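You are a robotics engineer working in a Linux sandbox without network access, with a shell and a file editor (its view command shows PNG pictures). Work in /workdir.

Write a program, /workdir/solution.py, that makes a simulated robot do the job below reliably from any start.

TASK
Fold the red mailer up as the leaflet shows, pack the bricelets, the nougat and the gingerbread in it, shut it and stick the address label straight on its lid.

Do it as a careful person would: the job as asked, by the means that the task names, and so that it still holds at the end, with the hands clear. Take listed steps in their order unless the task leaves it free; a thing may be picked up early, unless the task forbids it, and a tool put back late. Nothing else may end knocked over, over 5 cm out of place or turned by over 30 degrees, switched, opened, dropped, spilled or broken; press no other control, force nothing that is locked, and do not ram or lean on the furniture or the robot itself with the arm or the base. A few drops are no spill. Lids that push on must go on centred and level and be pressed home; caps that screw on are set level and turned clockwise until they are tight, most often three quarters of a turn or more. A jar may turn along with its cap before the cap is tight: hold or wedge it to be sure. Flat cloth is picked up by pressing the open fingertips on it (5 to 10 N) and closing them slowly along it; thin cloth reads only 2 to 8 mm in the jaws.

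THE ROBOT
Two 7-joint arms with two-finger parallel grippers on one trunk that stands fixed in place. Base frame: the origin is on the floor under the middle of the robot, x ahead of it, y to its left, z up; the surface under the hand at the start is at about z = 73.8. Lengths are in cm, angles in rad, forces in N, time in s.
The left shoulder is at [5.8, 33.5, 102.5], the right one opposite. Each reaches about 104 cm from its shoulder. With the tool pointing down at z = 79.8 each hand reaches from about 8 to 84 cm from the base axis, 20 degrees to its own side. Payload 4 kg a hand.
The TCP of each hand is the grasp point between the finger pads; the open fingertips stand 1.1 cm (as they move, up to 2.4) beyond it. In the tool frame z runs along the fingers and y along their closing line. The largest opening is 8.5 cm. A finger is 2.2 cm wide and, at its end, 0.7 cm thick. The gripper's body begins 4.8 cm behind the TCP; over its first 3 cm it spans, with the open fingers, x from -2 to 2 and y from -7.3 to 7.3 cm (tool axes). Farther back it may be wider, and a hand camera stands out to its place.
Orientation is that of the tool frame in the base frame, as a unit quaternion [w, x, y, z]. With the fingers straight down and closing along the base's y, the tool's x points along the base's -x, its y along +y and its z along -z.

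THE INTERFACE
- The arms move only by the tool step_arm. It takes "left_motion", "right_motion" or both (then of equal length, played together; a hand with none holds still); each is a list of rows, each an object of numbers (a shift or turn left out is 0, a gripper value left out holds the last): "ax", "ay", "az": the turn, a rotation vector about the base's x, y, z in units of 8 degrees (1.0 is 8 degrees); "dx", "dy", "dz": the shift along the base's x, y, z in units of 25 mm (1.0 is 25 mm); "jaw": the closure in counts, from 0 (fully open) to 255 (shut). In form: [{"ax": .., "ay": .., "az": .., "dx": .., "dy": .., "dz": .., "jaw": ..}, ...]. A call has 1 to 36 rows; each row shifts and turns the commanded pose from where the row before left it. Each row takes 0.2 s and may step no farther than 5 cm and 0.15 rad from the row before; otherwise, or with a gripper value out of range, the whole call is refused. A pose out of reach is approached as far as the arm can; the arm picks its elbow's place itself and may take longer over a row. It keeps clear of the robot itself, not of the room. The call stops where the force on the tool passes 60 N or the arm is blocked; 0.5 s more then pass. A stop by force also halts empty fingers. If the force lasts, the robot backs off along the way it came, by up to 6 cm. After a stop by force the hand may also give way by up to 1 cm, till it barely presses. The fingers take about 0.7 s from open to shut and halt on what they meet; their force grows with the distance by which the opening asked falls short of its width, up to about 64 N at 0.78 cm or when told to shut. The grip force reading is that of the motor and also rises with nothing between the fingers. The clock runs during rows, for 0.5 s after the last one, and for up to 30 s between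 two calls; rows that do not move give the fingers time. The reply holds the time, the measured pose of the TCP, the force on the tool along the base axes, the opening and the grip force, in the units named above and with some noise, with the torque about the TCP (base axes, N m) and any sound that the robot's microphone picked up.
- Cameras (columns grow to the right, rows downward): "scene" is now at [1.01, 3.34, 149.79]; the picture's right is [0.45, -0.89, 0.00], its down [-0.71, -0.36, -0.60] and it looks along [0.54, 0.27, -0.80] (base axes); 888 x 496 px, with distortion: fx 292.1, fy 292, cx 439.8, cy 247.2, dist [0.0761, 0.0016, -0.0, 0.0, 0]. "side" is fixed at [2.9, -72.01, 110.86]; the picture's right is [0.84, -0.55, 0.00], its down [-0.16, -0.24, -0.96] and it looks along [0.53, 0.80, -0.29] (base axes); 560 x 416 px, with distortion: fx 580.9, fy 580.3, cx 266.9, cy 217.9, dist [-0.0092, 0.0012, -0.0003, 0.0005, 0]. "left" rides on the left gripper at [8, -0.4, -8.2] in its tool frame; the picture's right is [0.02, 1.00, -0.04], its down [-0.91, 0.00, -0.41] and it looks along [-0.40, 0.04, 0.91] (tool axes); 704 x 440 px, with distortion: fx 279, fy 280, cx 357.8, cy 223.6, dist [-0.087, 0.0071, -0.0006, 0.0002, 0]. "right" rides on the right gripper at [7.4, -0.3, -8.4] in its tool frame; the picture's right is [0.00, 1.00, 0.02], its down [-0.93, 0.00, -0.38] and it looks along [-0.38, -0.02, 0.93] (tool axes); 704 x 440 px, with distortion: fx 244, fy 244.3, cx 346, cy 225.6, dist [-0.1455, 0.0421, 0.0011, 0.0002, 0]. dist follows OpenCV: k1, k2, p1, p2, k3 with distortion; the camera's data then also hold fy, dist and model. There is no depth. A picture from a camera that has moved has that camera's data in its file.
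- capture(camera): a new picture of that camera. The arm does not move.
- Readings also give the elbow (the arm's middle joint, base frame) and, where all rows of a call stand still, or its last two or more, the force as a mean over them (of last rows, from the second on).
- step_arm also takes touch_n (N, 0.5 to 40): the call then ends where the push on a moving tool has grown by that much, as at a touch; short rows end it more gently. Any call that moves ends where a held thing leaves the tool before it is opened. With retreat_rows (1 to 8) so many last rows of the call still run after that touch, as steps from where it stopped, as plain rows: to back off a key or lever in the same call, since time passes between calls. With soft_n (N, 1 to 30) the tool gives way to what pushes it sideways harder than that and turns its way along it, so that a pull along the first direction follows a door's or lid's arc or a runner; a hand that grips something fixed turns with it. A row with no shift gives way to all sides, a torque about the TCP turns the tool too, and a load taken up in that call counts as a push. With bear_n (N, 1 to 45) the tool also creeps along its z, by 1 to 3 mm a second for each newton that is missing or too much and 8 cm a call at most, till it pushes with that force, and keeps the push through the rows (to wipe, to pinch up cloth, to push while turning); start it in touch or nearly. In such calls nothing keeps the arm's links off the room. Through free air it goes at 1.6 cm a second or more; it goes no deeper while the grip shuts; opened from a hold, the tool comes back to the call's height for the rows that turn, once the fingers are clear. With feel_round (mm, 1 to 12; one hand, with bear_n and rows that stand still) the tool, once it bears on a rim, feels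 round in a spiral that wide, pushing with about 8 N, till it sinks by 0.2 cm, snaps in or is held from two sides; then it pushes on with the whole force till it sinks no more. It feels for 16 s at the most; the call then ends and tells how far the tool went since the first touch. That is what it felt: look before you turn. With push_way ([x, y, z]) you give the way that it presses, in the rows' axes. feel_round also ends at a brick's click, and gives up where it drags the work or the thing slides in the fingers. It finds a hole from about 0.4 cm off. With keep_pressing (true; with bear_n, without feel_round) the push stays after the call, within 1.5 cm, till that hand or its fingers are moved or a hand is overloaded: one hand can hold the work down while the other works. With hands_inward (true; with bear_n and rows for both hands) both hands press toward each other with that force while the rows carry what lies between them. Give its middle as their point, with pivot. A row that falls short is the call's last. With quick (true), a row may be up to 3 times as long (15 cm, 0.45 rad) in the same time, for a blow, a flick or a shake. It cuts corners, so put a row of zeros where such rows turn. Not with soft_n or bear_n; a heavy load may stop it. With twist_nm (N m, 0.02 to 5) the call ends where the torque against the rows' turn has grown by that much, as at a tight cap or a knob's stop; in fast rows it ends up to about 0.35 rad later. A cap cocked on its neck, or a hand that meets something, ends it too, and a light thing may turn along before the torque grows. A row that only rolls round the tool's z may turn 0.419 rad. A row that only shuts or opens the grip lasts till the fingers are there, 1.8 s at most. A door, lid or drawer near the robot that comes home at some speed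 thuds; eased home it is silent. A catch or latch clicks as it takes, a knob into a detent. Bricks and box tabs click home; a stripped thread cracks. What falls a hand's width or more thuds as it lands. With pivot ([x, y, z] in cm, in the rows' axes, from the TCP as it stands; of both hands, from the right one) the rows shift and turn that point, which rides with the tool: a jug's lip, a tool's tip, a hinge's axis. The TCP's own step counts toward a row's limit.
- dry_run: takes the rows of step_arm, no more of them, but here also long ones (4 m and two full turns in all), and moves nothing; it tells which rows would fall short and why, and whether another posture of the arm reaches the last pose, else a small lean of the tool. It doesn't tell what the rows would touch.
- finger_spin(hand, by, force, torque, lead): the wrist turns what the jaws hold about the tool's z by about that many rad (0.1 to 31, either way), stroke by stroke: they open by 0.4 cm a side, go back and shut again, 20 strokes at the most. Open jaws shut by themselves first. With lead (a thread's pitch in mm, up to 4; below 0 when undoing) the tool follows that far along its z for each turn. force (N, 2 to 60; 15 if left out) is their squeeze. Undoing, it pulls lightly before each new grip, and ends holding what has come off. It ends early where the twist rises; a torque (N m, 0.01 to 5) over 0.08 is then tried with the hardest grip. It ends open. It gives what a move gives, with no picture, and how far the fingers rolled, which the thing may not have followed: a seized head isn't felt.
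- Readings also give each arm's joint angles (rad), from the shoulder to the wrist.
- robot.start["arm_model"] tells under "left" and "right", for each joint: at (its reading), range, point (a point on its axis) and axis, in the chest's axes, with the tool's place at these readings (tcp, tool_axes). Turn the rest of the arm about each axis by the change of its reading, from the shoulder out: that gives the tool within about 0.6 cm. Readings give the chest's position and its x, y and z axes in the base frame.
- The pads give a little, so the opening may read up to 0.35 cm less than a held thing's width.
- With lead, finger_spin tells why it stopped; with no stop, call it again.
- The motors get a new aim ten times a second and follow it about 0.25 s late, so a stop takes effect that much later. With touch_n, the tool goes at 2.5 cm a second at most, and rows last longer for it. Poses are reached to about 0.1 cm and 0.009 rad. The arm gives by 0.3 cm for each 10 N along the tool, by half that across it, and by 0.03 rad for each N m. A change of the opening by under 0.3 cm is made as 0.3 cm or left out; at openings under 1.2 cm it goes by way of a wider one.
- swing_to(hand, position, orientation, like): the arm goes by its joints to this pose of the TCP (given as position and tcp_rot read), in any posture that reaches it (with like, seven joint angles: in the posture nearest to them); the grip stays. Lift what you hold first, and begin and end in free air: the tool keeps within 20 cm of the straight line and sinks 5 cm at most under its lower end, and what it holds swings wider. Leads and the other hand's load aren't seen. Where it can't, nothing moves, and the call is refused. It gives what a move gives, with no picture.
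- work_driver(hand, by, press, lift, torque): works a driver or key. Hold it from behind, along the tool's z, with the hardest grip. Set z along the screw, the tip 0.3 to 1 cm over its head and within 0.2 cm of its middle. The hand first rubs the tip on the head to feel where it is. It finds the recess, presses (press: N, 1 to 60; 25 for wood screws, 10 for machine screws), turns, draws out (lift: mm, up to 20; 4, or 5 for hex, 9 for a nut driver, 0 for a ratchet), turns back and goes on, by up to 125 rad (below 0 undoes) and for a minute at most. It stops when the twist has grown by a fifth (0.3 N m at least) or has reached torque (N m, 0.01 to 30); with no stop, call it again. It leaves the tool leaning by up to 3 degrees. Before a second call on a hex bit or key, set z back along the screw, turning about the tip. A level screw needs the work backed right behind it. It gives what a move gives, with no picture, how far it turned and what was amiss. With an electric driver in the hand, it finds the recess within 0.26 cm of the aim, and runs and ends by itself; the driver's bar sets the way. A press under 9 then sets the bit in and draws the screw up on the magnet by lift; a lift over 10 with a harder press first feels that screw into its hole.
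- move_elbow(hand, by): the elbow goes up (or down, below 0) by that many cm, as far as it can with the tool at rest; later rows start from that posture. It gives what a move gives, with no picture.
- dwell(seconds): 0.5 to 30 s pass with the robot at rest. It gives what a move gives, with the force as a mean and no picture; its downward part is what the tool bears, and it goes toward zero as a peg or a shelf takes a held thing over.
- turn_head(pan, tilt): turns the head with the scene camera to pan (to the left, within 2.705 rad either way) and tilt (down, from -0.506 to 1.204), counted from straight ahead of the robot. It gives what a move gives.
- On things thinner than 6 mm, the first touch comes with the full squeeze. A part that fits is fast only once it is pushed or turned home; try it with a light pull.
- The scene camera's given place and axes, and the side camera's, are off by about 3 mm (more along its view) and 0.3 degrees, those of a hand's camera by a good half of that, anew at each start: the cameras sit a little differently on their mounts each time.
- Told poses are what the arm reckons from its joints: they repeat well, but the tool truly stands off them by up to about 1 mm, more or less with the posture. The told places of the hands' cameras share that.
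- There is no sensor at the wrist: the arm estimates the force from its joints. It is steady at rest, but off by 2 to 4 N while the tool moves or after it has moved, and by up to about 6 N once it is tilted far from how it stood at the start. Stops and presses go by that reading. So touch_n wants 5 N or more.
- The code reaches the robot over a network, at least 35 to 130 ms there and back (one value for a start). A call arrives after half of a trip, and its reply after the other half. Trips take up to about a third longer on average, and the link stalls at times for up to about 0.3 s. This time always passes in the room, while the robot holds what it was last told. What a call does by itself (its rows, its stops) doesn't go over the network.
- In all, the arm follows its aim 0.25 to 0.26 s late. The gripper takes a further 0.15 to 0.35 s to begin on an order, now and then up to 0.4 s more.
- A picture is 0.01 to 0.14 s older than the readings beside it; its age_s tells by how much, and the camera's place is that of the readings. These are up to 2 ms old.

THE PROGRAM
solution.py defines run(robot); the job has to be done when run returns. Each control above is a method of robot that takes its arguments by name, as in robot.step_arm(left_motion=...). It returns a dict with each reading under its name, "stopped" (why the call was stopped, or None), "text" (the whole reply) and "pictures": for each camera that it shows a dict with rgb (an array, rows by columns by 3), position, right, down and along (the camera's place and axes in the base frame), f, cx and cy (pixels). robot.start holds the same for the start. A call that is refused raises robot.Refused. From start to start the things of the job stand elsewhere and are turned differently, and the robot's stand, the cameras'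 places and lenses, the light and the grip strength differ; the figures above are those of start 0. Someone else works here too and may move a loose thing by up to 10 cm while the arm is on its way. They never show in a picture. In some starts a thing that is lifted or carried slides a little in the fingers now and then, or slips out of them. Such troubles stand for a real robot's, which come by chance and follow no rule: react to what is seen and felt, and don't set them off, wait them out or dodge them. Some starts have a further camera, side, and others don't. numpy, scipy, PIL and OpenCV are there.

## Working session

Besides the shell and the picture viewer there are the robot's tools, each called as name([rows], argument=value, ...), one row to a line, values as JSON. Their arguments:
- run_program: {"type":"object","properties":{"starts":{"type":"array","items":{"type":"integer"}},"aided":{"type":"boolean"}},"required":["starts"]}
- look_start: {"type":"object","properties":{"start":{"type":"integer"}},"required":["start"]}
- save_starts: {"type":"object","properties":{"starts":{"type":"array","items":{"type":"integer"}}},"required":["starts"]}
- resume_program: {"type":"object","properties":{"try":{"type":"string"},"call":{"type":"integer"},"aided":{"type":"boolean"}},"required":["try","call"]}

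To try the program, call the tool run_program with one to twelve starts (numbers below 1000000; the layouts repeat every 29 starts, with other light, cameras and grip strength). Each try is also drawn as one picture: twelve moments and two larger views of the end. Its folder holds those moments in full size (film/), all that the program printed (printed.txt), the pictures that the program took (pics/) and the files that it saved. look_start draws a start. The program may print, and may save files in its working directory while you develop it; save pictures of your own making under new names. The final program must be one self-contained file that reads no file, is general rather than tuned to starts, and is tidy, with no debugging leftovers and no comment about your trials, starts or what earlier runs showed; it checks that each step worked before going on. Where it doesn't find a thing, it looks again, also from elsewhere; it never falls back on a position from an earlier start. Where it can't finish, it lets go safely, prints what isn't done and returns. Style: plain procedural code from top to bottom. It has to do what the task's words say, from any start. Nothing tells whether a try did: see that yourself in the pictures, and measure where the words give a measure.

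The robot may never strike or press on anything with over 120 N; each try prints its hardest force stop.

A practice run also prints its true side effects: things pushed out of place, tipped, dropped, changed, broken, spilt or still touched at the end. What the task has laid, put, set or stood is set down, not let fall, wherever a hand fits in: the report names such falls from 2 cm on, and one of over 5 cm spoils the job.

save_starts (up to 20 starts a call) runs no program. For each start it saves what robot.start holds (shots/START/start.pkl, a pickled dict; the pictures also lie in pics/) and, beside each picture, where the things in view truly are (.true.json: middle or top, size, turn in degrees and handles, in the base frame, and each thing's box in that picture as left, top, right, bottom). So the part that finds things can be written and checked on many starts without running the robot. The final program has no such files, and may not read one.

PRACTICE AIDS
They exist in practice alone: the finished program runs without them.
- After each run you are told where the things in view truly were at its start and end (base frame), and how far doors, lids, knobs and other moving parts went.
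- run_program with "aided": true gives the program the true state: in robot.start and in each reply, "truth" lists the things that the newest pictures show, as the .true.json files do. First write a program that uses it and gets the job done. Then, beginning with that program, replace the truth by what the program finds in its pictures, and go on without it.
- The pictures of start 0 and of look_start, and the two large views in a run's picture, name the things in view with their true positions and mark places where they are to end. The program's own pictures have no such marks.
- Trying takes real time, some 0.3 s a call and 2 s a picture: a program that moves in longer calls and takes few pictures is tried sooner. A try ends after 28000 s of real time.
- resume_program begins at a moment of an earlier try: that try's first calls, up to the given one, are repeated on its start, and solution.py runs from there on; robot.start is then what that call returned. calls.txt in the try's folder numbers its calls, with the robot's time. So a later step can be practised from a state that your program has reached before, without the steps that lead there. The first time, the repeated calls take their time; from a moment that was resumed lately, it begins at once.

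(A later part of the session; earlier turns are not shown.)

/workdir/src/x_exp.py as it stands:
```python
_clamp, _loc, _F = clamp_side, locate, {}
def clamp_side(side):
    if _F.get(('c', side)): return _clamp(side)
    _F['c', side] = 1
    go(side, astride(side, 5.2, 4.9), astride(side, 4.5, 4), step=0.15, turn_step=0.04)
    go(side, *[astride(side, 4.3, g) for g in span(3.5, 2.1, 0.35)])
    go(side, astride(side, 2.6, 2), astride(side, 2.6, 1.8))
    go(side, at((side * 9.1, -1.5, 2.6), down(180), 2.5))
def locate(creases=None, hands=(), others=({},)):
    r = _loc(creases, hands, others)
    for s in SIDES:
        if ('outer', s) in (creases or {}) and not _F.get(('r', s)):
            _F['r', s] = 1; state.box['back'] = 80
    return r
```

```bash
cd /workdir && W=200 dev/lg 070 73 5 'raise_flap|gather|lock_side|clamp|!|=box' | sed -E 's/L\([^)]*\) g[^ ]* F\([^)]*\) R/R/' | cut -c1-175
```

```text
=box x=51.82 y=-11.91 yaw=-89.4 back=79.9 lid=-3.4 tuck=-0.3 fit=0.93 | (-0.2 0.2 0.1) -1 bw=78 fw=90 lbe=-18 rfe=90
=box x=51.70 y=-11.91 yaw=-89.2 back=89.2 lid=-0.0 tuck=-1.7 fit=0.95 | (-0.2 0.3 0.1) -1 bw=89 fw=90 lbe=-18 rfe=90
#109 raise_flap:1215 R(24.9 -1.5 12.5) g0.00/36.8 F(2 1 -1) | (-0.6 0.3 3.3) -1 t12 bw=87 fw=89 lbe=-18 low=2 lwt=6
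#110 raise_flap:1216 R(24.8 -1.5 4.5) g0.00/36.8 F(1 4 1) | (-0.6 0.3 3.2) -1 t12 bw=87 fw=90 lbe=-18 low=2 lwt=6
#111 raise_flap:1217 R(23.3 -1.5 4.5) g0.00/36.8 F(2 2 0) | (-0.6 0.3 3.2) -1 t12 bw=87 fw=90 lbe=-18 low=2 lwt=6
#112 raise_flap:1219 R(21.0 -1.5 6.0) g0.00/37.2 F(2 1 1) | (-0.2 0.2 0.2) -1 fw=70 rbe=91 rfe=90 riw=10 row=27 rwt=11
#113 raise_flap:1222 R(10.0 -1.5 11.7) g0.00/36.8 F(3 0 1) | (-0.2 0.2 0.1) 0 fw=70 rbe=91 rfe=90 riw=6 row=84 rwt=6
#114 raise_flap:1223 L(-5.2 -5.6 4.4) g0.19/39.5 F(0 2 4) | (-0.2 0.2 0.1) -1 bw=84 fw=90 rbe=91 rfe=90 riw=5 row=85 rwt=5
=box x=52.06 y=-11.87 yaw=-89.2 outer1=88.2 back=80.0 fit=0.76 | (-0.2 -0.2 0.1) -1 bw=84 fw=90 rbe=91 rfe=90 riw=5 row=85 rwt=5
#117 raise_flap:1227 R(24.1 -1.5 10.4) g0.00/37.0 F(1 2 -1) | (-0.2 -0.1 0.1) -1 bw=84 fw=90 lbe=-18 rfe=90
=box x=51.74 y=-11.95 yaw=-89.6 back=85.0 lid=-1.3 tuck=0.2 fit=0.87 | (-0.2 0.3 0.1) 0 bw=84 fw=90 lbe=-18
=box x=51.77 y=-11.93 yaw=-89.6 back=91.7 lid=-4.0 tuck=2.3 fit=0.86 | (-0.2 0.2 0.1) 0 bw=89 fw=90 lbe=-18
#127 raise_flap:1230 R(22.2 -1.5 4.4) g0.00/36.8 F(2 0 1) | (-0.2 0.2 0.1) 0 bw=89 fw=90 lbe=-18 row=41
#128 raise_flap:1222 R(10.1 -1.6 11.7) g0.00/37.1 F(2 2 0) | (-0.2 0.2 0.1) 0 bw=89 fw=90 rbe=91 rfe=90 riw=3 row=86 rwt=4
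#129 raise_flap:1223 L(-5.2 -5.7 4.4) g0.19/39.4 F(1 -1 7) | (-0.2 0.2 0.1) 0 bw=89 fw=90 rbe=91 rfe=90 riw=3 row=86 rwt=4
=box x=52.09 y=-11.84 yaw=-89.2 outer1=88.5 back=89.4 fit=0.76 | (-0.1 -0.1 0.1) -1 bw=89 fw=90 rbe=91 rfe=90 riw=3 row=86 rwt=4
#134 clamp_side:1604 R(7.5 -1.5 4.6) g3.84/0.1 F(0 3 2) | (-0.1 -0.2 0.1) -1 bw=88 fw=90 rbe=90 rfe=90 riw=28 row=90 rwt=102
#135 clamp_side:1605 R(8.4 -1.6 4.3) g2.08/0.1 F(-3 0 0) | (-0.1 -0.2 0.1) -1 bw=88 fw=90 rbe=90 rfe=90 riw=53 row=90 rwt=101
#136 clamp_side:1606 R(8.5 -1.5 2.6) g1.79/1.2 F(-1 1 2) | (-0.1 -0.2 0.1) -1 bw=88 fw=90 rbe=90 rfe=90 riw=64 row=90 rwt=101
#137 clamp_side:1607 R(8.9 -1.5 2.6) g2.56/2.0 F(-4 1 2) | (-0.0 -0.2 0.1) -1 bw=88 fw=90 rbe=90 rfe=90 riw=64 row=90 rwt=101
#138 lock_side:1286 R(9.2 -1.5 8.6) g2.94/0.0 F(1 1 0) | (-0.0 -0.2 0.1) -1 fw=90 rbe=90 rfe=89 riw=36 row=60 rwt=66
#139 lock_side:1287 R(9.0 -1.5 8.2) g0.00/37.3 F(0 1 2) | (-0.0 -0.2 0.1) -1 fw=90 rbe=90 rfe=89 riw=38 row=50 rwt=70
#140 lock_side:1290 R(9.0 -1.4 7.4) g0.00/36.9 F(1 1 6) | (-0.1 -0.2 0.1) -1 fw=90 rbe=90 rfe=89 riw=41 row=48 rwt=75
#141 lock_side:1290 R(9.0 -1.4 7.3) g0.00/36.5 F(3 1 13) | (-0.1 -0.2 0.1) -1 fw=90 rbe=90 rfe=90 riw=41 row=48 rwt=75
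#142 lock_side:1290 R(8.9 -1.4 7.3) g0.00/37.2 F(1 -1 17) | (-0.1 -0.2 0.1) -1 fw=90 rbe=91 rfe=90 riw=41 row=48 rwt=75
#143 lock_side:1290 R(8.9 -1.4 7.3) g0.00/36.7 F(3 -1 23) | (-0.1 -0.2 0.1) -1 fw=90 rbe=91 rfe=91 riw=42 row=48 rwt=74
#144 lock_side:1290 R(8.9 -1.4 7.3) g0.00/36.8 F(4 -4 29) | (-0.1 -0.2 0.1) -1 fw=90 rbe=93 rfe=93 riw=43 row=48 rwt=72
#145 lock_side:1291 R(21.9 -4.9 14.0) g4.00/0.1 F(1 1 1) | (-0.2 -0.1 0.1) -1 bw=88 fw=90 lbe=-18 riw=34 rwt=59
=box x=51.71 y=-11.72 yaw=-89.9 back=89.4 lid=-2.1 tuck=2.7 fit=0.87 | (-0.1 0.3 0.1) 0 bw=88 fw=90 lbe=-18 riw=34 rwt=59
=box x=51.67 y=-11.79 yaw=-89.3 back=90.3 lid=-3.4 tuck=2.9 fit=0.90 | (-0.2 0.3 0.1) 0 bw=88 fw=90 lbe=-18 rwt=59
#151 gather_side:1258 R(14.3 -1.5 14.1) g8.48/0.0 F(1 2 0) | (-0.2 0.3 0.1) 0 bw=88 fw=90 rfe=90 riw=34 row=49 rwt=59
#152 gather_side:1259 R(6.2 -1.6 6.8) g8.51/0.2 F(2 0 1) | (-0.2 0.3 0.1) 0 bw=88 fw=90 rbe=91 rfe=90 riw=34 row=81 rwt=59
#153 clamp_side:1264 R(7.5 -1.6 4.4) g4.13/0.1 F(1 1 1) | (-0.2 0.3 0.1) 0 bw=88 fw=90 rbe=91 rfe=90 riw=45 row=88 rwt=87
#154 clamp_side:1265 R(8.3 -1.6 4.4) g2.05/0.6 F(-3 0 0) | (-0.2 0.3 0.1) -1 bw=88 fw=90 rbe=90 rfe=90 riw=58 row=89 rwt=96
#155 clamp_side:1269 R(8.5 -1.5 2.7) g1.79/1.0 F(-4 3 4) | (-0.2 0.3 0.1) -1 bw=88 fw=90 rbe=90 rfe=90 riw=64 row=90 rwt=101
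#156 clamp_side:1270 R(8.8 -1.6 2.7) g1.63/45.8 F(-6 1 2) | (0.1 0.2 0.1) -1 bw=88 fw=90 rbe=90 rfe=90 riw=74 row=89 rwt=94
#157 clamp_side:1272 R(8.8 -1.6 2.7) g1.60/45.5 F(-5 1 3) | (0.1 0.2 0.1) -1 bw=88 fw=90 rbe=90 rfe=90 riw=76 row=89 rwt=92
#158 clamp_side:1272 R(8.8 -1.6 2.7) g1.60/46.1 F(-5 1 3) | (0.1 0.2 0.1) -1 bw=88 fw=90 rbe=90 rfe=90 riw=77 row=89 rwt=92
#159 clamp_side:1272 R(8.8 -1.6 2.7) g1.57/45.9 F(-5 1 3) | (0.1 0.2 0.1) -1 bw=88 fw=90 rbe=90 rfe=90 riw=77 row=89 rwt=91
#160 clamp_side:1277 R(9.1 -1.5 2.5) g2.50/0.1 F(-1 0 -1) | (-0.1 0.2 0.1) -1 bw=88 fw=90 rbe=90 rfe=90 riw=81 row=89 rwt=88
#161 clamp_side:1269 R(8.6 -1.5 2.6) g1.76/0.1 F(0 2 0) | (-0.1 0.2 0.1) -1 bw=88 fw=90 rbe=90 rfe=90 riw=79 row=89 rwt=89
#162 clamp_side:1270 R(8.9 -1.6 2.7) g1.22/45.5 F(-4 0 1) | (0.0 0.2 0.1) -1 bw=88 fw=90 rbe=90 rfe=90 riw=96 row=90 rwt=78
#163 clamp_side:1272 R(9.0 -1.6 2.7) g1.02/45.9 F(-4 1 1) | (0.0 0.2 0.1) -1 bw=88 fw=90 rbe=90 rfe=90 riw=99 row=90 rwt=76
#164 clamp_side:1272 R(9.1 -1.5 2.6) g0.64/45.1 F(-3 1 0) | (-0.1 0.2 0.1) -1 bw=88 fw=90 rbe=90 rfe=90 riw=107 row=90 rwt=73
#165 clamp_side:1274 R(9.0 -1.5 2.6) g0.64/44.6 F(-2 -1 13) | (-0.1 0.2 0.1) -1 bw=88 fw=90 rbe=90 rfe=90 riw=107 row=90 rwt=73
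#166 clamp_side:1275 R(9.0 -1.5 2.6) g0.64/8.0 F(-3 1 2) | (-0.1 0.3 0.1) -1 bw=88 fw=90 rbe=90 rfe=90 riw=101 row=90 rwt=80
#167 clamp_side:1276 R(9.2 -1.6 1.9) g3.01/0.1 F(0 0 1) | (-0.2 0.3 0.1) -1 bw=88 fw=90 rbe=90 rfe=90 riw=98 row=90 rwt=81
#168 lock_side:1286 R(9.2 -1.5 8.5) g3.01/0.0 F(1 1 -1) | (-0.2 0.3 0.1) -1 fw=90 rbe=90 rfe=90 riw=98 row=90 rwt=81
#169 lock_side:1287 R(9.0 -1.5 8.1) g0.00/37.3 F(0 1 1) | (-0.2 0.3 0.1) -1 fw=90 rbe=90 rfe=90 riw=98 row=90 rwt=81
#170 lock_side:1290 R(8.9 -1.5 7.3) g0.00/36.3 F(2 -1 7) | (-0.2 0.3 0.1) -1 fw=90 rbe=90 rfe=90 riw=91 row=90 rwt=88
!TEXT heard: click, click
#171 lock_side:1291 R(21.9 -5.0 13.9) g4.00/0.0 F(-1 0 0) | (-0.2 0.3 0.1) 0 bw=88 fw=90 lbe=-18 rfe=90
=box x=51.68 y=-11.84 yaw=-89.8 back=89.6 lid=-3.3 tuck=4.2 fit=0.94 | (-0.2 0.3 0.1) 1 bw=88 fw=90 lbe=-18 rfe=90
```

```bash
cd /workdir && mv src/x_exp.py dev/x_exp070.py && dev/mk
```

```text
(no output)
```

run_program(starts=[116,117,118,119,120,121,123,124,126,127,128,131], aided=true)

```text
start 116: the program ran to its end; ended at 745 s after 491 calls; force stops 0; side effects: gp nougat broken; picture: runs/071_start116/film.png
truly, at the start (base frame, cm): red mailer middle [41.3, 10.6, 73.9], turned -86.0 degrees; bricelets middle [34.7, -22.1, 74.6], turned -73.0 degrees; red mailer inside top [41.7, 10.7, 74.0], turned -86.0 degrees; nougat middle [46.8, -25.9, 74.6], turned 56.0 degrees; gingerbread middle [57.8, -21.2, 74.6], turned 56.0 degrees; address label middle [48.0, 40.5, 81.3], turned -64.0 degrees; red mailer right inner wall middle [42.6, -9.9, 73.9], turned to 0.0 degrees (shut 90.0, open 0.0); red mailer right wall top middle [42.4, -6.1, 73.9], turned to 0.0 degrees (shut 90.0, open 0.0); red mailer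 left outer wall middle [40.4, 23.6, 73.9], turned to -0.0 degrees (shut 90.0, open 0.0); red mailer right outer wall middle [42.1, -2.3, 73.9], turned to -0.0 degrees (shut 90.0, open 0.0); red mailer left wall top middle [40.2, 27.4, 73.9], turned to 0.0 degrees (shut 90.0, open 0.0); red mailer right back ear middle [51.3, -0.5, 73.9], turned to 0.0 degrees (shut 90.0, open 0.0); red mailer left back ear middle [49.8, 22.9, 73.9], turned to 0.0 degrees (shut 90.0, open 0.0); red mailer left front ear middle [31.3, 21.7, 73.9], turned to -0.0 degrees (shut 90.0, open 0.0); red mailer left inner wall middle [40.0, 31.1, 73.9], turned to 0.0 degrees (shut 90.0, open 0.0); red mailer back wall middle [50.7, 11.2, 73.9], turned to -0.0 degrees (shut 90.0, open 0.0)
truly, at the end (base frame, cm): red mailer middle [52.7, 4.9, 73.9], turned -88.0 degrees; bricelets middle [53.4, 5.1, 74.8], turned 91.0 degrees; red mailer inside top [53.1, 4.9, 74.0], turned -88.0 degrees; nougat middle [42.4, -24.3, 74.6], turned 2.0 degrees; gingerbread middle [63.3, -22.8, 74.6], turned 57.0 degrees; address label middle [48.0, 40.5, 81.3], turned -64.0 degrees; red mailer left lid wing middle [58.5, 16.3, 86.9], turned to 0.4 degrees (shut 90.0, open 0.0); red mailer right lid wing middle [59.3, -6.1, 86.9], turned to 0.5 degrees (shut 90.0, open 0.0); red mailer right wall top middle [53.1, -4.2, 81.1], turned to 88.4 degrees (shut 90.0, open 0.0); red mailer tuck flap middle [59.3, 5.1, 95.8], turned to 0.0 degrees (shut 90.0, open 0.0); red mailer right front ear middle [49.8, -4.3, 77.4], turned to 89.5 degrees (shut 90.0, open 0.0); red mailer right outer wall middle [53.1, -4.5, 77.5], turned to 89.6 degrees (shut 90.0, open 0.0); red mailer right inner wall middle [53.1, -3.9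, 77.5], turned to 91.1 degrees (shut 90.0, open 0.0); red mailer left wall top middle [52.4, 14.0, 81.1], turned to 88.4 degrees (shut 90.0, open 0.0); red mailer right back ear middle [56.3, -4.1, 77.4], turned to 89.5 degrees (shut 90.0, open 0.0); label feeder middle [51.4, 42.2, 77.5], turned -64.0 degrees
truly, parts that move: red mailer right inner wall turns from 90 (shut) to 0 (open) degrees: 0 at the start, -0.2 to 106.8 on the way, 91.1 at the end; red mailer right wall top turns from 90 (shut) to 0 (open) degrees: 0 at the start, -0.1 to 103 on the way, 88.4 at the end; red mailer left outer wall turns from 90 (shut) to 0 (open) degrees: -0 at the start, -0.5 to 90.4 on the way, 89.6 at the end; red mailer right outer wall turns from 90 (shut) to 0 (open) degrees: -0 at the start, -4.3 to 90.3 on the way, 89.6 at the end; red mailer left wall top turns from 90 (shut) to 0 (open) degrees: 0 at the start, -0.1 to 104 on the way, 88.4 at the end; red mailer right back ear turns from 90 (shut) to 0 (open) degrees: 0 at the start, -37.3 to 168.6 on the way, 89.5 at the end; red mailer left back ear turns from 90 (shut) to 0 (open) degrees: 0 at the start, -37.2 to 162.6 on the way, 89.5 at the end; red mailer left front ear turns from 90 (shut) to 0 (open) degrees: -0 at the start, -0 to 160.2 on the way, 89.5 at the end
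Stopped: the nougat could not be picked up. Not done: pack the nougat, pack the gingerbread, fold the wings, fold the tuck, shut the lid, take the label, stick the label on.

start 117: the program ran to its end; ended at 841 s after 458 calls; force stops 0; side effects: none; picture: runs/071_start117/film.png
truly, at the start (base frame, cm): red mailer middle [50.9, 1.7, 74.2], turned -77.0 degrees; bricelets middle [46.6, -37.8, 75.0], turned 49.0 degrees; red mailer inside top [51.3, 1.8, 74.3], turned -77.0 degrees; nougat middle [56.7, -30.3, 74.9], turned 131.0 degrees; gingerbread middle [70.6, -25.8, 74.9], turned 1.0 degrees; address label middle [56.0, 34.0, 81.6], turned -114.0 degrees; red mailer left outer wall middle [47.9, 14.3, 74.2], turned to -0.0 degrees (shut 90.0, open 0.0); red mailer left front ear middle [39.1, 11.0, 74.2], turned to -0.0 degrees (shut 90.0, open 0.0); red mailer right inner wall middle [55.6, -18.3, 74.2], turned to 0.0 degrees (shut 90.0, open 0.0); red mailer left wall top middle [47.0, 18.0, 74.2], turned to 0.0 degrees (shut 90.0, open 0.0); red mailer right wall top middle [54.7, -14.6, 74.2], turned to 0.0 degrees (shut 90.0, open 0.0); red mailer front wall middle [41.7, -0.5, 74.2], turned to 0.0 degrees (shut 90.0, open 0.0); red mailer left inner wall middle [46.2, 21.7, 74.2], turned to 0.0 degrees (shut 90.0, open 0.0); red mailer right front ear middle [44.5, -11.8, 74.2], turned to -0.0 degrees (shut 90.0, open 0.0); red mailer left back ear middle [57.2, 15.2, 74.2], turned to 0.0 degrees (shut 90.0, open 0.0); red mailer right outer wall middle [53.8, -10.9, 74.2], turned to -0.0 degrees (shut 90.0, open 0.0)
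truly, at the end (base frame, cm): red mailer middle [54.8, -4.9, 74.2], turned -87.0 degrees; bricelets middle [55.3, -5.0, 75.2], turned 92.0 degrees; red mailer inside top [55.2, -4.9, 74.3], turned -87.0 degrees; nougat middle [54.8, -4.9, 76.8], turned -88.0 degrees; gingerbread middle [54.7, -5.0, 78.4], turned 92.0 degrees; address label middle [55.1, -6.8, 81.3], turned -88.0 degrees; red mailer left wall top middle [54.4, 4.2, 81.4], turned to 88.5 degrees (shut 90.0, open 0.0); red mailer left front ear middle [51.1, 4.1, 77.7], turned to 89.5 degrees (shut 90.0, open 0.0); red mailer left lid wing middle [54.5, 3.3, 78.5], turned to 96.4 degrees (shut 90.0, open 0.0); red mailer left outer wall middle [54.4, 4.5, 77.8], turned to 89.6 degrees (shut 90.0, open 0.0); red mailer left inner wall middle [54.4, 3.9, 77.9], turned to 91.0 degrees (shut 90.0, open 0.0); red mailer lid middle [54.9, -4.9, 81.2], turned to 91.4 degrees (shut 90.0, open 0.0); red mailer left back ear middle [57.6, 4.4, 77.6], turned to 89.5 degrees (shut 90.0, open 0.0); red mailer front wall middle [48.9, -5.2, 77.8], turned to 89.4 degrees (shut 90.0, open 0.0); red mailer tuck flap middle [49.2, -5.2, 77.7], turned to 88.2 degrees (shut 90.0, open 0.0); red mailer back wall middle [60.6, -4.6, 77.8], turned to 90.6 degrees (shut 90.0, open 0.0)
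truly, parts that move: red mailer left outer wall turns from 90 (shut) to 0 (open) degrees: -0 at the start, -3.8 to 90.3 on the way, 89.6 at the end; red mailer left front ear turns from 90 (shut) to 0 (open) degrees: -0 at the start, -0.1 to 159.1 on the way, 89.5 at the end; red mailer right inner wall turns from 90 (shut) to 0 (open) degrees: 0 at the start, 0 to 96.6 on the way, 91.5 at the end; red mailer left wall top turns from 90 (shut) to 0 (open) degrees: 0 at the start, 0 to 103.1 on the way, 88.5 at the end; red mailer right wall top turns from 90 (shut) to 0 (open) degrees: 0 at the start, -0.2 to 103.9 on the way, 88.7 at the end; red mailer front wall turns from 90 (shut) to 0 (open) degrees: 0 at the start, -38.1 to 126.5 on the way, 89.4 at the end; red mailer left inner wall turns from 90 (shut) to 0 (open) degrees: 0 at the start, 0 to 101.9 on the way, 91 at the end; red mailer right front ear turns from 90 (shut) to 0 (open) degrees: -0 at the start, -0 to 161.9 on the way, 89.5 at the end
The mailer is folded, packed, shut and labelled.

start 118: the program ran to its end; ended at 329 s after 273 calls; force stops 0; side effects: gp nougat broken; picture: runs/071_start118/film.png
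truly, at the start (base frame, cm): red mailer middle [49.1, -9.3, 75.0], turned -109.0 degrees; bricelets middle [42.6, -31.4, 76.0], turned 1.0 degrees; red mailer inside top [49.5, -9.4, 75.1], turned -109.0 degrees; nougat middle [59.8, -35.7, 75.7], turned 103.0 degrees; gingerbread middle [70.1, -37.6, 75.7], turned -128.0 degrees; address label middle [47.0, 33.5, 82.4], turned -98.0 degrees; red mailer right inner wall middle [42.4, -28.8, 75.0], turned to -0.1 degrees (shut 90.0, open 0.0); red mailer right wall top middle [43.7, -25.2, 75.0], turned to -0.1 degrees (shut 90.0, open 0.0); red mailer left front ear middle [44.1, 4.8, 75.0], turned to -0.0 degrees (shut 90.0, open 0.0); red mailer right outer wall middle [44.9, -21.6, 75.0], turned to 0.1 degrees (shut 90.0, open 0.0); red mailer front wall middle [40.2, -6.3, 75.0], turned to 0.0 degrees (shut 90.0, open 0.0); red mailer right back ear middle [54.1, -23.4, 75.0], turned to 0.0 degrees (shut 90.0, open 0.0); red mailer right front ear middle [36.5, -17.4, 75.0], turned to 0.0 degrees (shut 90.0, open 0.0); red mailer left outer wall middle [53.3, 2.9, 75.0], turned to 0.0 degrees (shut 90.0, open 0.0); red mailer left wall top middle [54.5, 6.6, 75.0], turned to -0.0 degrees (shut 90.0, open 0.0); red mailer right lid wing middle [63.3, -26.0, 75.0], turned to 0.0 degrees (shut 90.0, open 0.0)
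truly, at the end (base frame, cm): red mailer middle [49.3, -8.8, 75.0], turned -109.0 degrees; bricelets middle [52.4, -49.3, 75.8], turned 1.0 degrees; red mailer inside top [49.7, -9.0, 75.1], turned -109.0 degrees; nougat middle [56.5, -36.7, 75.7], turned 103.0 degrees; gingerbread middle [70.1, -37.6, 75.7], turned -128.0 degrees; address label middle [47.0, 33.5, 82.4], turned -98.0 degrees; red mailer right lid wing middle [63.4, -25.7, 75.0], turned to 0.0 degrees (shut 90.0, open 0.0); red mailer right back ear middle [54.2, -23.0, 75.0], turned to 0.0 degrees (shut 90.0, open 0.0); red mailer right inner wall middle [42.5, -28.2, 75.0], turned to 0.0 degrees (shut 90.0, open 0.0); label feeder middle [50.7, 33.0, 78.7], turned -98.0 degrees; red mailer right wall top middle [43.8, -24.7, 75.0], turned to -0.0 degrees (shut 90.0, open 0.0); red mailer right outer wall middle [45.0, -21.1, 75.0], turned to 0.0 degrees (shut 90.0, open 0.0); red mailer lid middle [67.0, -15.0, 75.0], turned to 0.0 degrees (shut 90.0, open 0.0); red mailer back wall middle [58.2, -12.0, 75.0], turned to -0.0 degrees (shut 90.0, open 0.0); red mailer tuck flap middle [75.6, -18.0, 75.0], turned to -0.0 degrees (shut 90.0, open 0.0); red mailer right front ear middle [36.7, -16.8, 75.0], turned to 0.0 degrees (shut 90.0, open 0.0)
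truly, parts that move: red mailer right inner wall turns from 90 (shut) to 0 (open) degrees: -0.1 at the start, -0.1 to -0 on the way, 0 at the end; red mailer right wall top turns from 90 (shut) to 0 (open) degrees: -0.1 at the start, -0.1 to -0 on the way, -0 at the end; red mailer left front ear turns from 90 (shut) to 0 (open) degrees: -0 at the start, -0 to -0 on the way, 0 at the end; red mailer right outer wall turns from 90 (shut) to 0 (open) degrees: 0.1 at the start, 0 to 0.1 on the way, 0 at the end; red mailer front wall turns from 90 (shut) to 0 (open) degrees: 0 at the start, 0 to 0 on the way, 0 at the end; red mailer right back ear turns from 90 (shut) to 0 (open) degrees: 0 at the start, 0 to 0 on the way, 0 at the end; red mailer right front ear turns from 90 (shut) to 0 (open) degrees: 0 at the start, 0 to 0 on the way, 0 at the end; red mailer left outer wall turns from 90 (shut) to 0 (open) degrees: 0 at the start, 0 to 0 on the way, 0 at the end
Stopped: the nougat could not be picked up. Not done: make room, raise the front wall, raise the back wall, set the back wall upright, build the first side, build the second side, pack the bricelets, pack the nougat, pack the gingerbread, fold the wings, fold the tuck, shut the lid, take the label, stick the label on.

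start 119: the program ran to its end; ended at 819 s after 443 calls; force stops 0; side effects: none; picture: runs/071_start119/film.png
truly, at the start (base frame, cm): red mailer middle [43.4, 5.6, 73.9], turned -76.0 degrees; bricelets middle [36.8, -24.5, 74.7], turned 85.0 degrees; red mailer inside top [43.8, 5.7, 74.0], turned -76.0 degrees; nougat middle [53.7, -27.1, 74.6], turned -121.0 degrees; gingerbread middle [62.3, -18.1, 74.7], turned -58.0 degrees; address label middle [49.5, 44.2, 81.4], turned -80.0 degrees; red mailer left back ear middle [49.5, 19.2, 73.9], turned to 0.0 degrees (shut 90.0, open 0.0); red mailer left lid wing middle [58.9, 21.1, 73.9], turned to 0.0 degrees (shut 90.0, open 0.0); red mailer left outer wall middle [40.2, 18.2, 73.9], turned to -0.0 degrees (shut 90.0, open 0.0); red mailer right inner wall middle [48.4, -14.3, 73.9], turned to 0.0 degrees (shut 90.0, open 0.0); red mailer back wall middle [52.6, 7.9, 73.9], turned to -0.0 degrees (shut 90.0, open 0.0); red mailer left wall top middle [39.3, 21.9, 73.9], turned to 0.0 degrees (shut 90.0, open 0.0); red mailer right wall top middle [47.5, -10.7, 73.9], turned to 0.0 degrees (shut 90.0, open 0.0); red mailer left inner wall middle [38.3, 25.5, 73.9], turned to 0.0 degrees (shut 90.0, open 0.0); red mailer lid middle [61.6, 10.2, 73.9], turned to 0.0 degrees (shut 90.0, open 0.0); red mailer right outer wall middle [46.6, -6.9, 73.9], turned to -0.0 degrees (shut 90.0, open 0.0)
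truly, at the end (base frame, cm): red mailer middle [52.3, 6.0, 73.9], turned -90.0 degrees; bricelets middle [53.1, 6.1, 74.9], turned 91.0 degrees; red mailer inside top [52.7, 6.0, 74.0], turned -90.0 degrees; nougat middle [52.5, 6.1, 76.5], turned -90.0 degrees; gingerbread middle [52.2, 6.2, 78.0], turned 90.0 degrees; address label middle [52.6, 4.2, 81.1], turned -89.0 degrees; red mailer left wall top middle [52.3, 15.1, 81.2], turned to 87.3 degrees (shut 90.0, open 0.0); red mailer left front ear middle [49.1, 15.1, 77.4], turned to 89.5 degrees (shut 90.0, open 0.0); red mailer left lid wing middle [52.4, 14.1, 78.2], turned to 98.9 degrees (shut 90.0, open 0.0); red mailer left outer wall middle [52.3, 15.4, 77.6], turned to 89.7 degrees (shut 90.0, open 0.0); red mailer left inner wall middle [52.3, 14.9, 77.6], turned to 92.9 degrees (shut 90.0, open 0.0); red mailer left back ear middle [55.5, 15.1, 77.4], turned to 89.5 degrees (shut 90.0, open 0.0); red mailer lid middle [52.4, 6.0, 80.9], turned to 91.5 degrees (shut 90.0, open 0.0); red mailer front wall middle [46.5, 6.0, 77.5], turned to 89.4 degrees (shut 90.0, open 0.0); red mailer tuck flap middle [46.7, 6.0, 77.4], turned to 88.1 degrees (shut 90.0, open 0.0); red mailer back wall middle [58.2, 6.0, 77.5], turned to 90.6 degrees (shut 90.0, open 0.0)
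truly, parts that move: red mailer left back ear turns from 90 (shut) to 0 (open) degrees: 0 at the start, -42 to 164.5 on the way, 89.5 at the end; red mailer left lid wing turns from 90 (shut) to 0 (open) degrees: 0 at the start, 0 to 170.9 on the way, 98.9 at the end; red mailer left outer wall turns from 90 (shut) to 0 (open) degrees: -0 at the start, -0.5 to 90.3 on the way, 89.7 at the end; red mailer right inner wall turns from 90 (shut) to 0 (open) degrees: 0 at the start, -0.2 to 106.1 on the way, 92.1 at the end; red mailer back wall turns from 90 (shut) to 0 (open) degrees: -0 at the start, -0 to 155.8 on the way, 90.6 at the end; red mailer left wall top turns from 90 (shut) to 0 (open) degrees: 0 at the start, -0.2 to 103.3 on the way, 87.3 at the end; red mailer right wall top turns from 90 (shut) to 0 (open) degrees: 0 at the start, -0.2 to 103.1 on the way, 87.9 at the end; red mailer left inner wall turns from 90 (shut) to 0 (open) degrees: 0 at the start, 0 to 102.9 on the way, 92.9 at the end
The mailer is folded, packed, shut and labelled.

start 120: the program ran to its end; ended at 795 s after 429 calls; force stops 0; side effects: none; picture: runs/071_start120/film.png
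truly, at the start (base frame, cm): red mailer middle [41.5, -4.6, 74.7], turned -120.0 degrees; bricelets middle [30.1, -39.3, 75.5], turned 134.0 degrees; red mailer inside top [41.8, -4.8, 74.8], turned -120.0 degrees; nougat middle [39.8, -35.6, 75.4], turned -85.0 degrees; gingerbread middle [51.1, -35.3, 75.4], turned -29.0 degrees; address label middle [52.1, 29.3, 82.1], turned -81.0 degrees; red mailer left outer wall middle [47.9, 6.6, 74.7], turned to -0.0 degrees (shut 90.0, open 0.0); red mailer left wall top middle [49.8, 9.9, 74.7], turned to 0.0 degrees (shut 90.0, open 0.0); red mailer left front ear middle [39.2, 10.2, 74.7], turned to -0.0 degrees (shut 90.0, open 0.0); red mailer left inner wall middle [51.7, 13.2, 74.7], turned to 0.0 degrees (shut 90.0, open 0.0); red mailer left back ear middle [55.3, 0.9, 74.7], turned to 0.0 degrees (shut 90.0, open 0.0); red mailer front wall middle [33.3, 0.1, 74.7], turned to 0.0 degrees (shut 90.0, open 0.0); red mailer back wall middle [49.7, -9.3, 74.7], turned to -0.0 degrees (shut 90.0, open 0.0); label feeder middle [55.8, 29.8, 78.4], turned -81.0 degrees; red mailer left lid wing middle [63.4, -4.3, 74.7], turned to 0.0 degrees (shut 90.0, open 0.0); red mailer lid middle [57.7, -14.0, 74.7], turned to 0.0 degrees (shut 90.0, open 0.0)
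truly, at the end (base frame, cm): red mailer middle [53.5, -6.4, 74.7], turned -92.0 degrees; bricelets middle [54.2, -6.3, 75.7], turned -92.0 degrees; red mailer inside top [53.9, -6.4, 74.8], turned -92.0 degrees; nougat middle [53.7, -6.3, 77.3], turned 88.0 degrees; gingerbread middle [53.3, -6.3, 79.0], turned 88.0 degrees; address label middle [53.5, -8.5, 81.8], turned -93.0 degrees; red mailer left wall top middle [53.8, 2.7, 81.9], turned to 88.1 degrees (shut 90.0, open 0.0); red mailer left front ear middle [50.5, 2.8, 78.2], turned to 89.5 degrees (shut 90.0, open 0.0); red mailer left lid wing middle [53.8, 1.7, 79.0], turned to 97.0 degrees (shut 90.0, open 0.0); red mailer left outer wall middle [53.8, 2.9, 78.3], turned to 89.6 degrees (shut 90.0, open 0.0); red mailer left inner wall middle [53.8, 2.4, 78.4], turned to 91.3 degrees (shut 90.0, open 0.0); red mailer left back ear middle [57.0, 2.6, 78.1], turned to 89.5 degrees (shut 90.0, open 0.0); red mailer lid middle [53.5, -6.4, 81.7], turned to 91.4 degrees (shut 90.0, open 0.0); red mailer front wall middle [47.6, -6.2, 78.3], turned to 89.4 degrees (shut 90.0, open 0.0); red mailer tuck flap middle [47.8, -6.2, 78.2], turned to 88.2 degrees (shut 90.0, open 0.0); red mailer back wall middle [59.3, -6.6, 78.3], turned to 90.6 degrees (shut 90.0, open 0.0)
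truly, parts that move: red mailer left outer wall turns from 90 (shut) to 0 (open) degrees: -0 at the start, -4.1 to 90.2 on the way, 89.6 at the end; red mailer left wall top turns from 90 (shut) to 0 (open) degrees: 0 at the start, 0 to 101.6 on the way, 88.1 at the end; red mailer left front ear turns from 90 (shut) to 0 (open) degrees: -0 at the start, -0 to 159.9 on the way, 89.5 at the end; red mailer left inner wall turns from 90 (shut) to 0 (open) degrees: 0 at the start, 0 to 107.4 on the way, 91.3 at the end; red mailer left back ear turns from 90 (shut) to 0 (open) degrees: 0 at the start, -39.7 to 168.4 on the way, 89.5 at the end; red mailer front wall turns from 90 (shut) to 0 (open) degrees: 0 at the start, -37.6 to 129.1 on the way, 89.4 at the end; red mailer back wall turns from 90 (shut) to 0 (open) degrees: -0 at the start, -0 to 155.7 on the way, 90.6 at the end; red mailer left lid wing turns from 90 (shut) to 0 (open) degrees: 0 at the start, 0 to 170 on the way, 97 at the end
The mailer is folded, packed, shut and labelled.

start 121: the program ran to its end; ended at 806 s after 410 calls; force stops 0; side effects: none; picture: runs/071_start121/film.png
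truly, at the start (base frame, cm): red mailer middle [45.9, 5.8, 73.5], turned -64.0 degrees; bricelets middle [44.4, -33.2, 74.3], turned 59.0 degrees; red mailer inside top [46.3, 5.9, 73.6], turned -64.0 degrees; nougat middle [54.7, -27.4, 74.2], turned -74.0 degrees; gingerbread middle [63.7, -30.4, 74.2], turned -114.0 degrees; address label middle [51.4, 39.2, 81.0], turned -88.0 degrees; red mailer back wall middle [54.4, 10.0, 73.5], turned to -0.0 degrees (shut 90.0, open 0.0); red mailer left back ear middle [49.0, 20.4, 73.5], turned to 0.0 degrees (shut 90.0, open 0.0); red mailer lid middle [62.7, 14.1, 73.5], turned to 0.0 degrees (shut 90.0, open 0.0); red mailer left lid wing middle [57.8, 24.2, 73.5], turned to 0.0 degrees (shut 90.0, open 0.0); red mailer left outer wall middle [40.1, 17.3, 73.5], turned to -0.0 degrees (shut 90.0, open 0.0); red mailer left wall top middle [38.4, 20.8, 73.5], turned to 0.0 degrees (shut 90.0, open 0.0); red mailer right back ear middle [59.4, -0.6, 73.5], turned to 0.0 degrees (shut 90.0, open 0.0); red mailer left inner wall middle [36.8, 24.2, 73.5], turned to 0.0 degrees (shut 90.0, open 0.0); red mailer tuck flap middle [70.8, 18.1, 73.5], turned to -0.0 degrees (shut 90.0, open 0.0); red mailer right lid wing middle [67.8, 4.1, 73.5], turned to 0.0 degrees (shut 90.0, open 0.0)
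truly, at the end (base frame, cm): red mailer middle [53.1, 3.6, 73.5], turned -93.0 degrees; bricelets middle [53.6, 3.8, 74.5], turned 86.0 degrees; red mailer inside top [53.5, 3.6, 73.6], turned -93.0 degrees; nougat middle [53.1, 4.0, 76.1], turned 87.0 degrees; gingerbread middle [52.8, 3.9, 77.6], turned -93.0 degrees; address label middle [53.1, 1.7, 80.7], turned -93.0 degrees; red mailer left wall top middle [53.6, 12.8, 80.8], turned to 89.2 degrees (shut 90.0, open 0.0); red mailer left front ear middle [50.3, 12.9, 77.0], turned to 89.5 degrees (shut 90.0, open 0.0); red mailer left lid wing middle [53.6, 11.8, 77.8], turned to 97.9 degrees (shut 90.0, open 0.0); red mailer left outer wall middle [53.6, 13.0, 77.2], turned to 89.7 degrees (shut 90.0, open 0.0); red mailer left inner wall middle [53.6, 12.5, 77.2], turned to 91.0 degrees (shut 90.0, open 0.0); red mailer left back ear middle [56.8, 12.6, 77.0], turned to 89.5 degrees (shut 90.0, open 0.0); red mailer lid middle [53.1, 3.6, 80.5], turned to 91.4 degrees (shut 90.0, open 0.0); red mailer front wall middle [47.2, 4.0, 77.1], turned to 89.4 degrees (shut 90.0, open 0.0); red mailer tuck flap middle [47.4, 4.0, 77.0], turned to 88.2 degrees (shut 90.0, open 0.0); red mailer back wall middle [58.9, 3.3, 77.2], turned to 90.6 degrees (shut 90.0, open 0.0)
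truly, parts that move: red mailer back wall turns from 90 (shut) to 0 (open) degrees: -0 at the start, -0 to 155.7 on the way, 90.6 at the end; red mailer left back ear turns from 90 (shut) to 0 (open) degrees: 0 at the start, -39.8 to 161.8 on the way, 89.5 at the end; red mailer lid turns from 90 (shut) to 0 (open) degrees: 0 at the start, -14.5 to 91.5 on the way, 91.4 at the end; red mailer left lid wing turns from 90 (shut) to 0 (open) degrees: 0 at the start, 0 to 169.7 on the way, 97.9 at the end; red mailer left outer wall turns from 90 (shut) to 0 (open) degrees: -0 at the start, -0.4 to 90.3 on the way, 89.7 at the end; red mailer left wall top turns from 90 (shut) to 0 (open) degrees: 0 at the start, -0.1 to 103.5 on the way, 89.2 at the end; red mailer right back ear turns from 90 (shut) to 0 (open) degrees: 0 at the start, -39.8 to 165.6 on the way, 89.5 at the end; red mailer left inner wall turns from 90 (shut) to 0 (open) degrees: 0 at the start, 0 to 107.2 on the way, 91 at the end
The mailer is folded, packed, shut and labelled.

start 123: the program ran to its end; ended at 880 s after 442 calls; force stops 0; side effects: none; picture: runs/071_start123/film.png
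truly, at the start (base frame, cm): red mailer middle [53.3, 5.5, 73.1], turned -114.0 degrees; bricelets middle [50.4, -33.8, 73.9], turned 142.0 degrees; red mailer inside top [53.7, 5.4, 73.2], turned -114.0 degrees; nougat middle [60.8, -28.5, 73.8], turned -87.0 degrees; gingerbread middle [70.1, -24.7, 73.8], turned -76.0 degrees; address label middle [61.4, 40.5, 80.5], turned -92.0 degrees; red mailer left front ear middle [49.6, 20.0, 73.1], turned to -0.0 degrees (shut 90.0, open 0.0); red mailer left outer wall middle [58.6, 17.4, 73.1], turned to -0.0 degrees (shut 90.0, open 0.0); red mailer left wall top middle [60.1, 20.9, 73.1], turned to 0.0 degrees (shut 90.0, open 0.0); red mailer left inner wall middle [61.7, 24.3, 73.1], turned to 0.0 degrees (shut 90.0, open 0.0); red mailer front wall middle [44.7, 9.4, 73.1], turned to 0.0 degrees (shut 90.0, open 0.0); red mailer left back ear middle [66.5, 12.4, 73.1], turned to 0.0 degrees (shut 90.0, open 0.0); red mailer right inner wall middle [44.9, -13.2, 73.1], turned to 0.0 degrees (shut 90.0, open 0.0); label feeder middle [65.2, 40.3, 76.8], turned -92.0 degrees; red mailer right wall top middle [46.5, -9.8, 73.1], turned to 0.0 degrees (shut 90.0, open 0.0); red mailer back wall middle [61.9, 1.7, 73.1], turned to -0.0 degrees (shut 90.0, open 0.0)
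truly, at the end (base frame, cm): red mailer middle [53.3, 4.1, 73.1], turned -93.0 degrees; bricelets middle [53.9, 4.3, 74.1], turned -93.0 degrees; red mailer inside top [53.7, 4.1, 73.2], turned -93.0 degrees; nougat middle [53.2, 4.2, 75.7], turned 87.0 degrees; gingerbread middle [53.0, 4.3, 77.2], turned 87.0 degrees; address label middle [53.5, 2.0, 80.2], turned -92.0 degrees; red mailer left wall top middle [53.7, 13.3, 80.3], turned to 88.5 degrees (shut 90.0, open 0.0); red mailer left front ear middle [50.5, 13.4, 76.6], turned to 89.5 degrees (shut 90.0, open 0.0); red mailer left lid wing middle [53.7, 12.3, 77.4], turned to 96.2 degrees (shut 90.0, open 0.0); red mailer left outer wall middle [53.7, 13.5, 76.7], turned to 89.7 degrees (shut 90.0, open 0.0); red mailer left inner wall middle [53.7, 13.0, 76.8], turned to 91.6 degrees (shut 90.0, open 0.0); red mailer lid middle [53.3, 4.1, 80.1], turned to 91.5 degrees (shut 90.0, open 0.0); red mailer left back ear middle [56.9, 13.1, 76.5], turned to 89.5 degrees (shut 90.0, open 0.0); red mailer front wall middle [47.4, 4.4, 76.7], turned to 89.4 degrees (shut 90.0, open 0.0); red mailer tuck flap middle [47.6, 4.4, 76.6], turned to 88.2 degrees (shut 90.0, open 0.0); red mailer back wall middle [59.1, 3.9, 76.7], turned to 90.6 degrees (shut 90.0, open 0.0)
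truly, parts that move: red mailer left front ear turns from 90 (shut) to 0 (open) degrees: -0 at the start, -0 to 158.3 on the way, 89.5 at the end; red mailer left outer wall turns from 90 (shut) to 0 (open) degrees: -0 at the start, -0.4 to 90.4 on the way, 89.7 at the end; red mailer left wall top turns from 90 (shut) to 0 (open) degrees: 0 at the start, -0.2 to 103.9 on the way, 88.5 at the end; red mailer left inner wall turns from 90 (shut) to 0 (open) degrees: 0 at the start, 0 to 102.8 on the way, 91.6 at the end; red mailer front wall turns from 90 (shut) to 0 (open) degrees: 0 at the start, -35.1 to 125.9 on the way, 89.4 at the end; red mailer left back ear turns from 90 (shut) to 0 (open) degrees: 0 at the start, -32.9 to 162.8 on the way, 89.5 at the end; red mailer right inner wall turns from 90 (shut) to 0 (open) degrees: 0 at the start, 0 to 105.8 on the way, 91.5 at the end; red mailer right wall top turns from 90 (shut) to 0 (open) degrees: 0 at the start, 0 to 103.1 on the way, 88.5 at the end
The mailer is folded, packed, shut and labelled.

start 124: the program ran to its end; ended at 750 s after 378 calls; force stops 0; side effects: none; picture: runs/071_start124/film.png
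truly, at the start (base frame, cm): red mailer middle [42.6, -8.3, 75.1], turned -80.0 degrees; bricelets middle [38.1, -42.1, 75.8], turned -103.0 degrees; red mailer inside top [43.0, -8.2, 75.2], turned -80.0 degrees; nougat middle [46.1, -43.3, 75.7], turned -84.0 degrees; gingerbread middle [58.6, -38.0, 75.8], turned -58.0 degrees; address label middle [40.2, 30.3, 82.5], turned -58.0 degrees; red mailer left back ear middle [49.7, 4.9, 75.1], turned to 0.0 degrees (shut 90.0, open 0.0); red mailer left lid wing middle [59.2, 6.1, 75.1], turned to 0.0 degrees (shut 90.0, open 0.0); red mailer back wall middle [51.9, -6.6, 75.1], turned to -0.0 degrees (shut 90.0, open 0.0); red mailer lid middle [61.1, -5.0, 75.1], turned to 0.0 degrees (shut 90.0, open 0.0); red mailer left outer wall middle [40.3, 4.5, 75.1], turned to -0.0 degrees (shut 90.0, open 0.0); red mailer left wall top middle [39.6, 8.2, 75.1], turned to 0.0 degrees (shut 90.0, open 0.0); red mailer tuck flap middle [70.0, -3.4, 75.1], turned to -0.0 degrees (shut 90.0, open 0.0); red mailer left inner wall middle [39.0, 12.0, 75.1], turned to 0.0 degrees (shut 90.0, open 0.0); red mailer right inner wall middle [46.2, -28.5, 75.1], turned to 0.0 degrees (shut 90.0, open 0.0); red mailer right lid wing middle [63.1, -16.0, 75.1], turned to 0.0 degrees (shut 90.0, open 0.0)
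truly, at the end (base frame, cm): red mailer middle [54.0, -4.6, 75.1], turned -90.0 degrees; bricelets middle [54.8, -4.9, 76.0], turned -89.0 degrees; red mailer inside top [54.4, -4.6, 75.2], turned -90.0 degrees; nougat middle [54.2, -4.8, 77.6], turned 90.0 degrees; gingerbread middle [54.0, -4.7, 79.1], turned 91.0 degrees; address label middle [54.3, -6.8, 82.2], turned -88.0 degrees; red mailer left wall top middle [53.9, 4.5, 82.3], turned to 88.2 degrees (shut 90.0, open 0.0); red mailer left lid wing middle [54.0, 3.6, 79.3], turned to 96.7 degrees (shut 90.0, open 0.0); red mailer left front ear middle [50.6, 4.5, 78.5], turned to 89.5 degrees (shut 90.0, open 0.0); red mailer left outer wall middle [53.9, 4.8, 78.7], turned to 89.7 degrees (shut 90.0, open 0.0); red mailer left inner wall middle [53.9, 4.3, 78.7], turned to 91.8 degrees (shut 90.0, open 0.0); red mailer left back ear middle [57.1, 4.5, 78.5], turned to 89.5 degrees (shut 90.0, open 0.0); red mailer lid middle [54.0, -4.6, 82.1], turned to 91.3 degrees (shut 90.0, open 0.0); red mailer front wall middle [48.1, -4.6, 78.6], turned to 89.4 degrees (shut 90.0, open 0.0); red mailer tuck flap middle [48.3, -4.6, 78.5], turned to 88.3 degrees (shut 90.0, open 0.0); red mailer back wall middle [59.8, -4.6, 78.7], turned to 90.8 degrees (shut 90.0, open 0.0)
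truly, parts that move: red mailer left back ear turns from 90 (shut) to 0 (open) degrees: 0 at the start, -41.9 to 167.2 on the way, 89.5 at the end; red mailer left lid wing turns from 90 (shut) to 0 (open) degrees: 0 at the start, 0 to 168.9 on the way, 96.7 at the end; red mailer back wall turns from 90 (shut) to 0 (open) degrees: -0 at the start, -0 to 156.4 on the way, 90.8 at the end; red mailer lid turns from 90 (shut) to 0 (open) degrees: 0 at the start, -14.1 to 91.5 on the way, 91.3 at the end; red mailer left outer wall turns from 90 (shut) to 0 (open) degrees: -0 at the start, -4.2 to 90.3 on the way, 89.7 at the end; red mailer left wall top turns from 90 (shut) to 0 (open) degrees: 0 at the start, 0 to 103.2 on the way, 88.2 at the end; red mailer tuck flap turns from 90 (shut) to 0 (open) degrees: -0 at the start, -0 to 112 on the way, 88.3 at the end; red mailer left inner wall turns from 90 (shut) to 0 (open) degrees: 0 at the start, 0 to 101.8 on the way, 91.8 at the end
The mailer is folded, packed, shut and labelled.

start 126: the program ran to its end; ended at 760 s after 391 calls; force stops 0; side effects: none; picture: runs/071_start126/film.png
truly, at the start (base frame, cm): red mailer middle [56.7, 8.4, 74.5], turned -131.0 degrees; bricelets middle [54.4, -37.7, 75.2], turned 90.0 degrees; red mailer inside top [57.0, 8.1, 74.6], turned -131.0 degrees; nougat middle [63.3, -31.8, 75.2], turned -96.0 degrees; gingerbread middle [76.5, -34.7, 75.2], turned 111.0 degrees; address label middle [57.1, 36.8, 81.9], turned -88.0 degrees; red mailer front wall middle [49.5, 14.5, 74.5], turned to 0.0 degrees (shut 90.0, open 0.0); red mailer right front ear middle [42.0, 5.6, 74.5], turned to -0.0 degrees (shut 90.0, open 0.0); red mailer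 left front ear middle [57.3, 23.3, 74.5], turned to -0.0 degrees (shut 90.0, open 0.0); red mailer right outer wall middle [48.2, -1.4, 74.5], turned to -0.0 degrees (shut 90.0, open 0.0); red mailer back wall middle [63.8, 2.2, 74.5], turned to -0.0 degrees (shut 90.0, open 0.0); red mailer left outer wall middle [65.1, 18.2, 74.5], turned to -0.0 degrees (shut 90.0, open 0.0); red mailer right wall top middle [45.7, -4.3, 74.5], turned to 0.0 degrees (shut 90.0, open 0.0); red mailer left wall top middle [67.6, 21.1, 74.5], turned to 0.0 degrees (shut 90.0, open 0.0); red mailer right back ear middle [56.0, -6.6, 74.5], turned to 0.0 degrees (shut 90.0, open 0.0); red mailer left back ear middle [71.3, 11.1, 74.5], turned to 0.0 degrees (shut 90.0, open 0.0)
truly, at the end (base frame, cm): red mailer middle [55.5, 1.6, 74.5], turned -94.0 degrees; bricelets middle [56.2, 1.4, 75.4], turned 86.0 degrees; red mailer inside top [55.9, 1.6, 74.6], turned -94.0 degrees; nougat middle [55.5, 1.5, 77.1], turned -93.0 degrees; gingerbread middle [55.3, 1.6, 78.7], turned -93.0 degrees; address label middle [55.4, -0.6, 81.6], turned -93.0 degrees; red mailer left wall top middle [56.0, 10.7, 81.7], turned to 89.7 degrees (shut 90.0, open 0.0); red mailer left front ear middle [52.8, 10.9, 78.0], turned to 89.5 degrees (shut 90.0, open 0.0); red mailer left lid wing middle [56.0, 9.8, 78.8], turned to 95.0 degrees (shut 90.0, open 0.0); red mailer left outer wall middle [56.1, 10.9, 78.1], turned to 89.7 degrees (shut 90.0, open 0.0); red mailer left inner wall middle [56.0, 10.4, 78.2], turned to 90.5 degrees (shut 90.0, open 0.0); red mailer lid middle [55.5, 1.6, 81.5], turned to 91.4 degrees (shut 90.0, open 0.0); red mailer left back ear middle [59.2, 10.5, 77.9], turned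 to 89.5 degrees (shut 90.0, open 0.0); red mailer front wall middle [49.6, 2.0, 78.1], turned to 89.4 degrees (shut 90.0, open 0.0); red mailer tuck flap middle [49.8, 1.9, 78.0], turned to 88.2 degrees (shut 90.0, open 0.0); red mailer back wall middle [61.3, 1.2, 78.1], turned to 90.6 degrees (shut 90.0, open 0.0)
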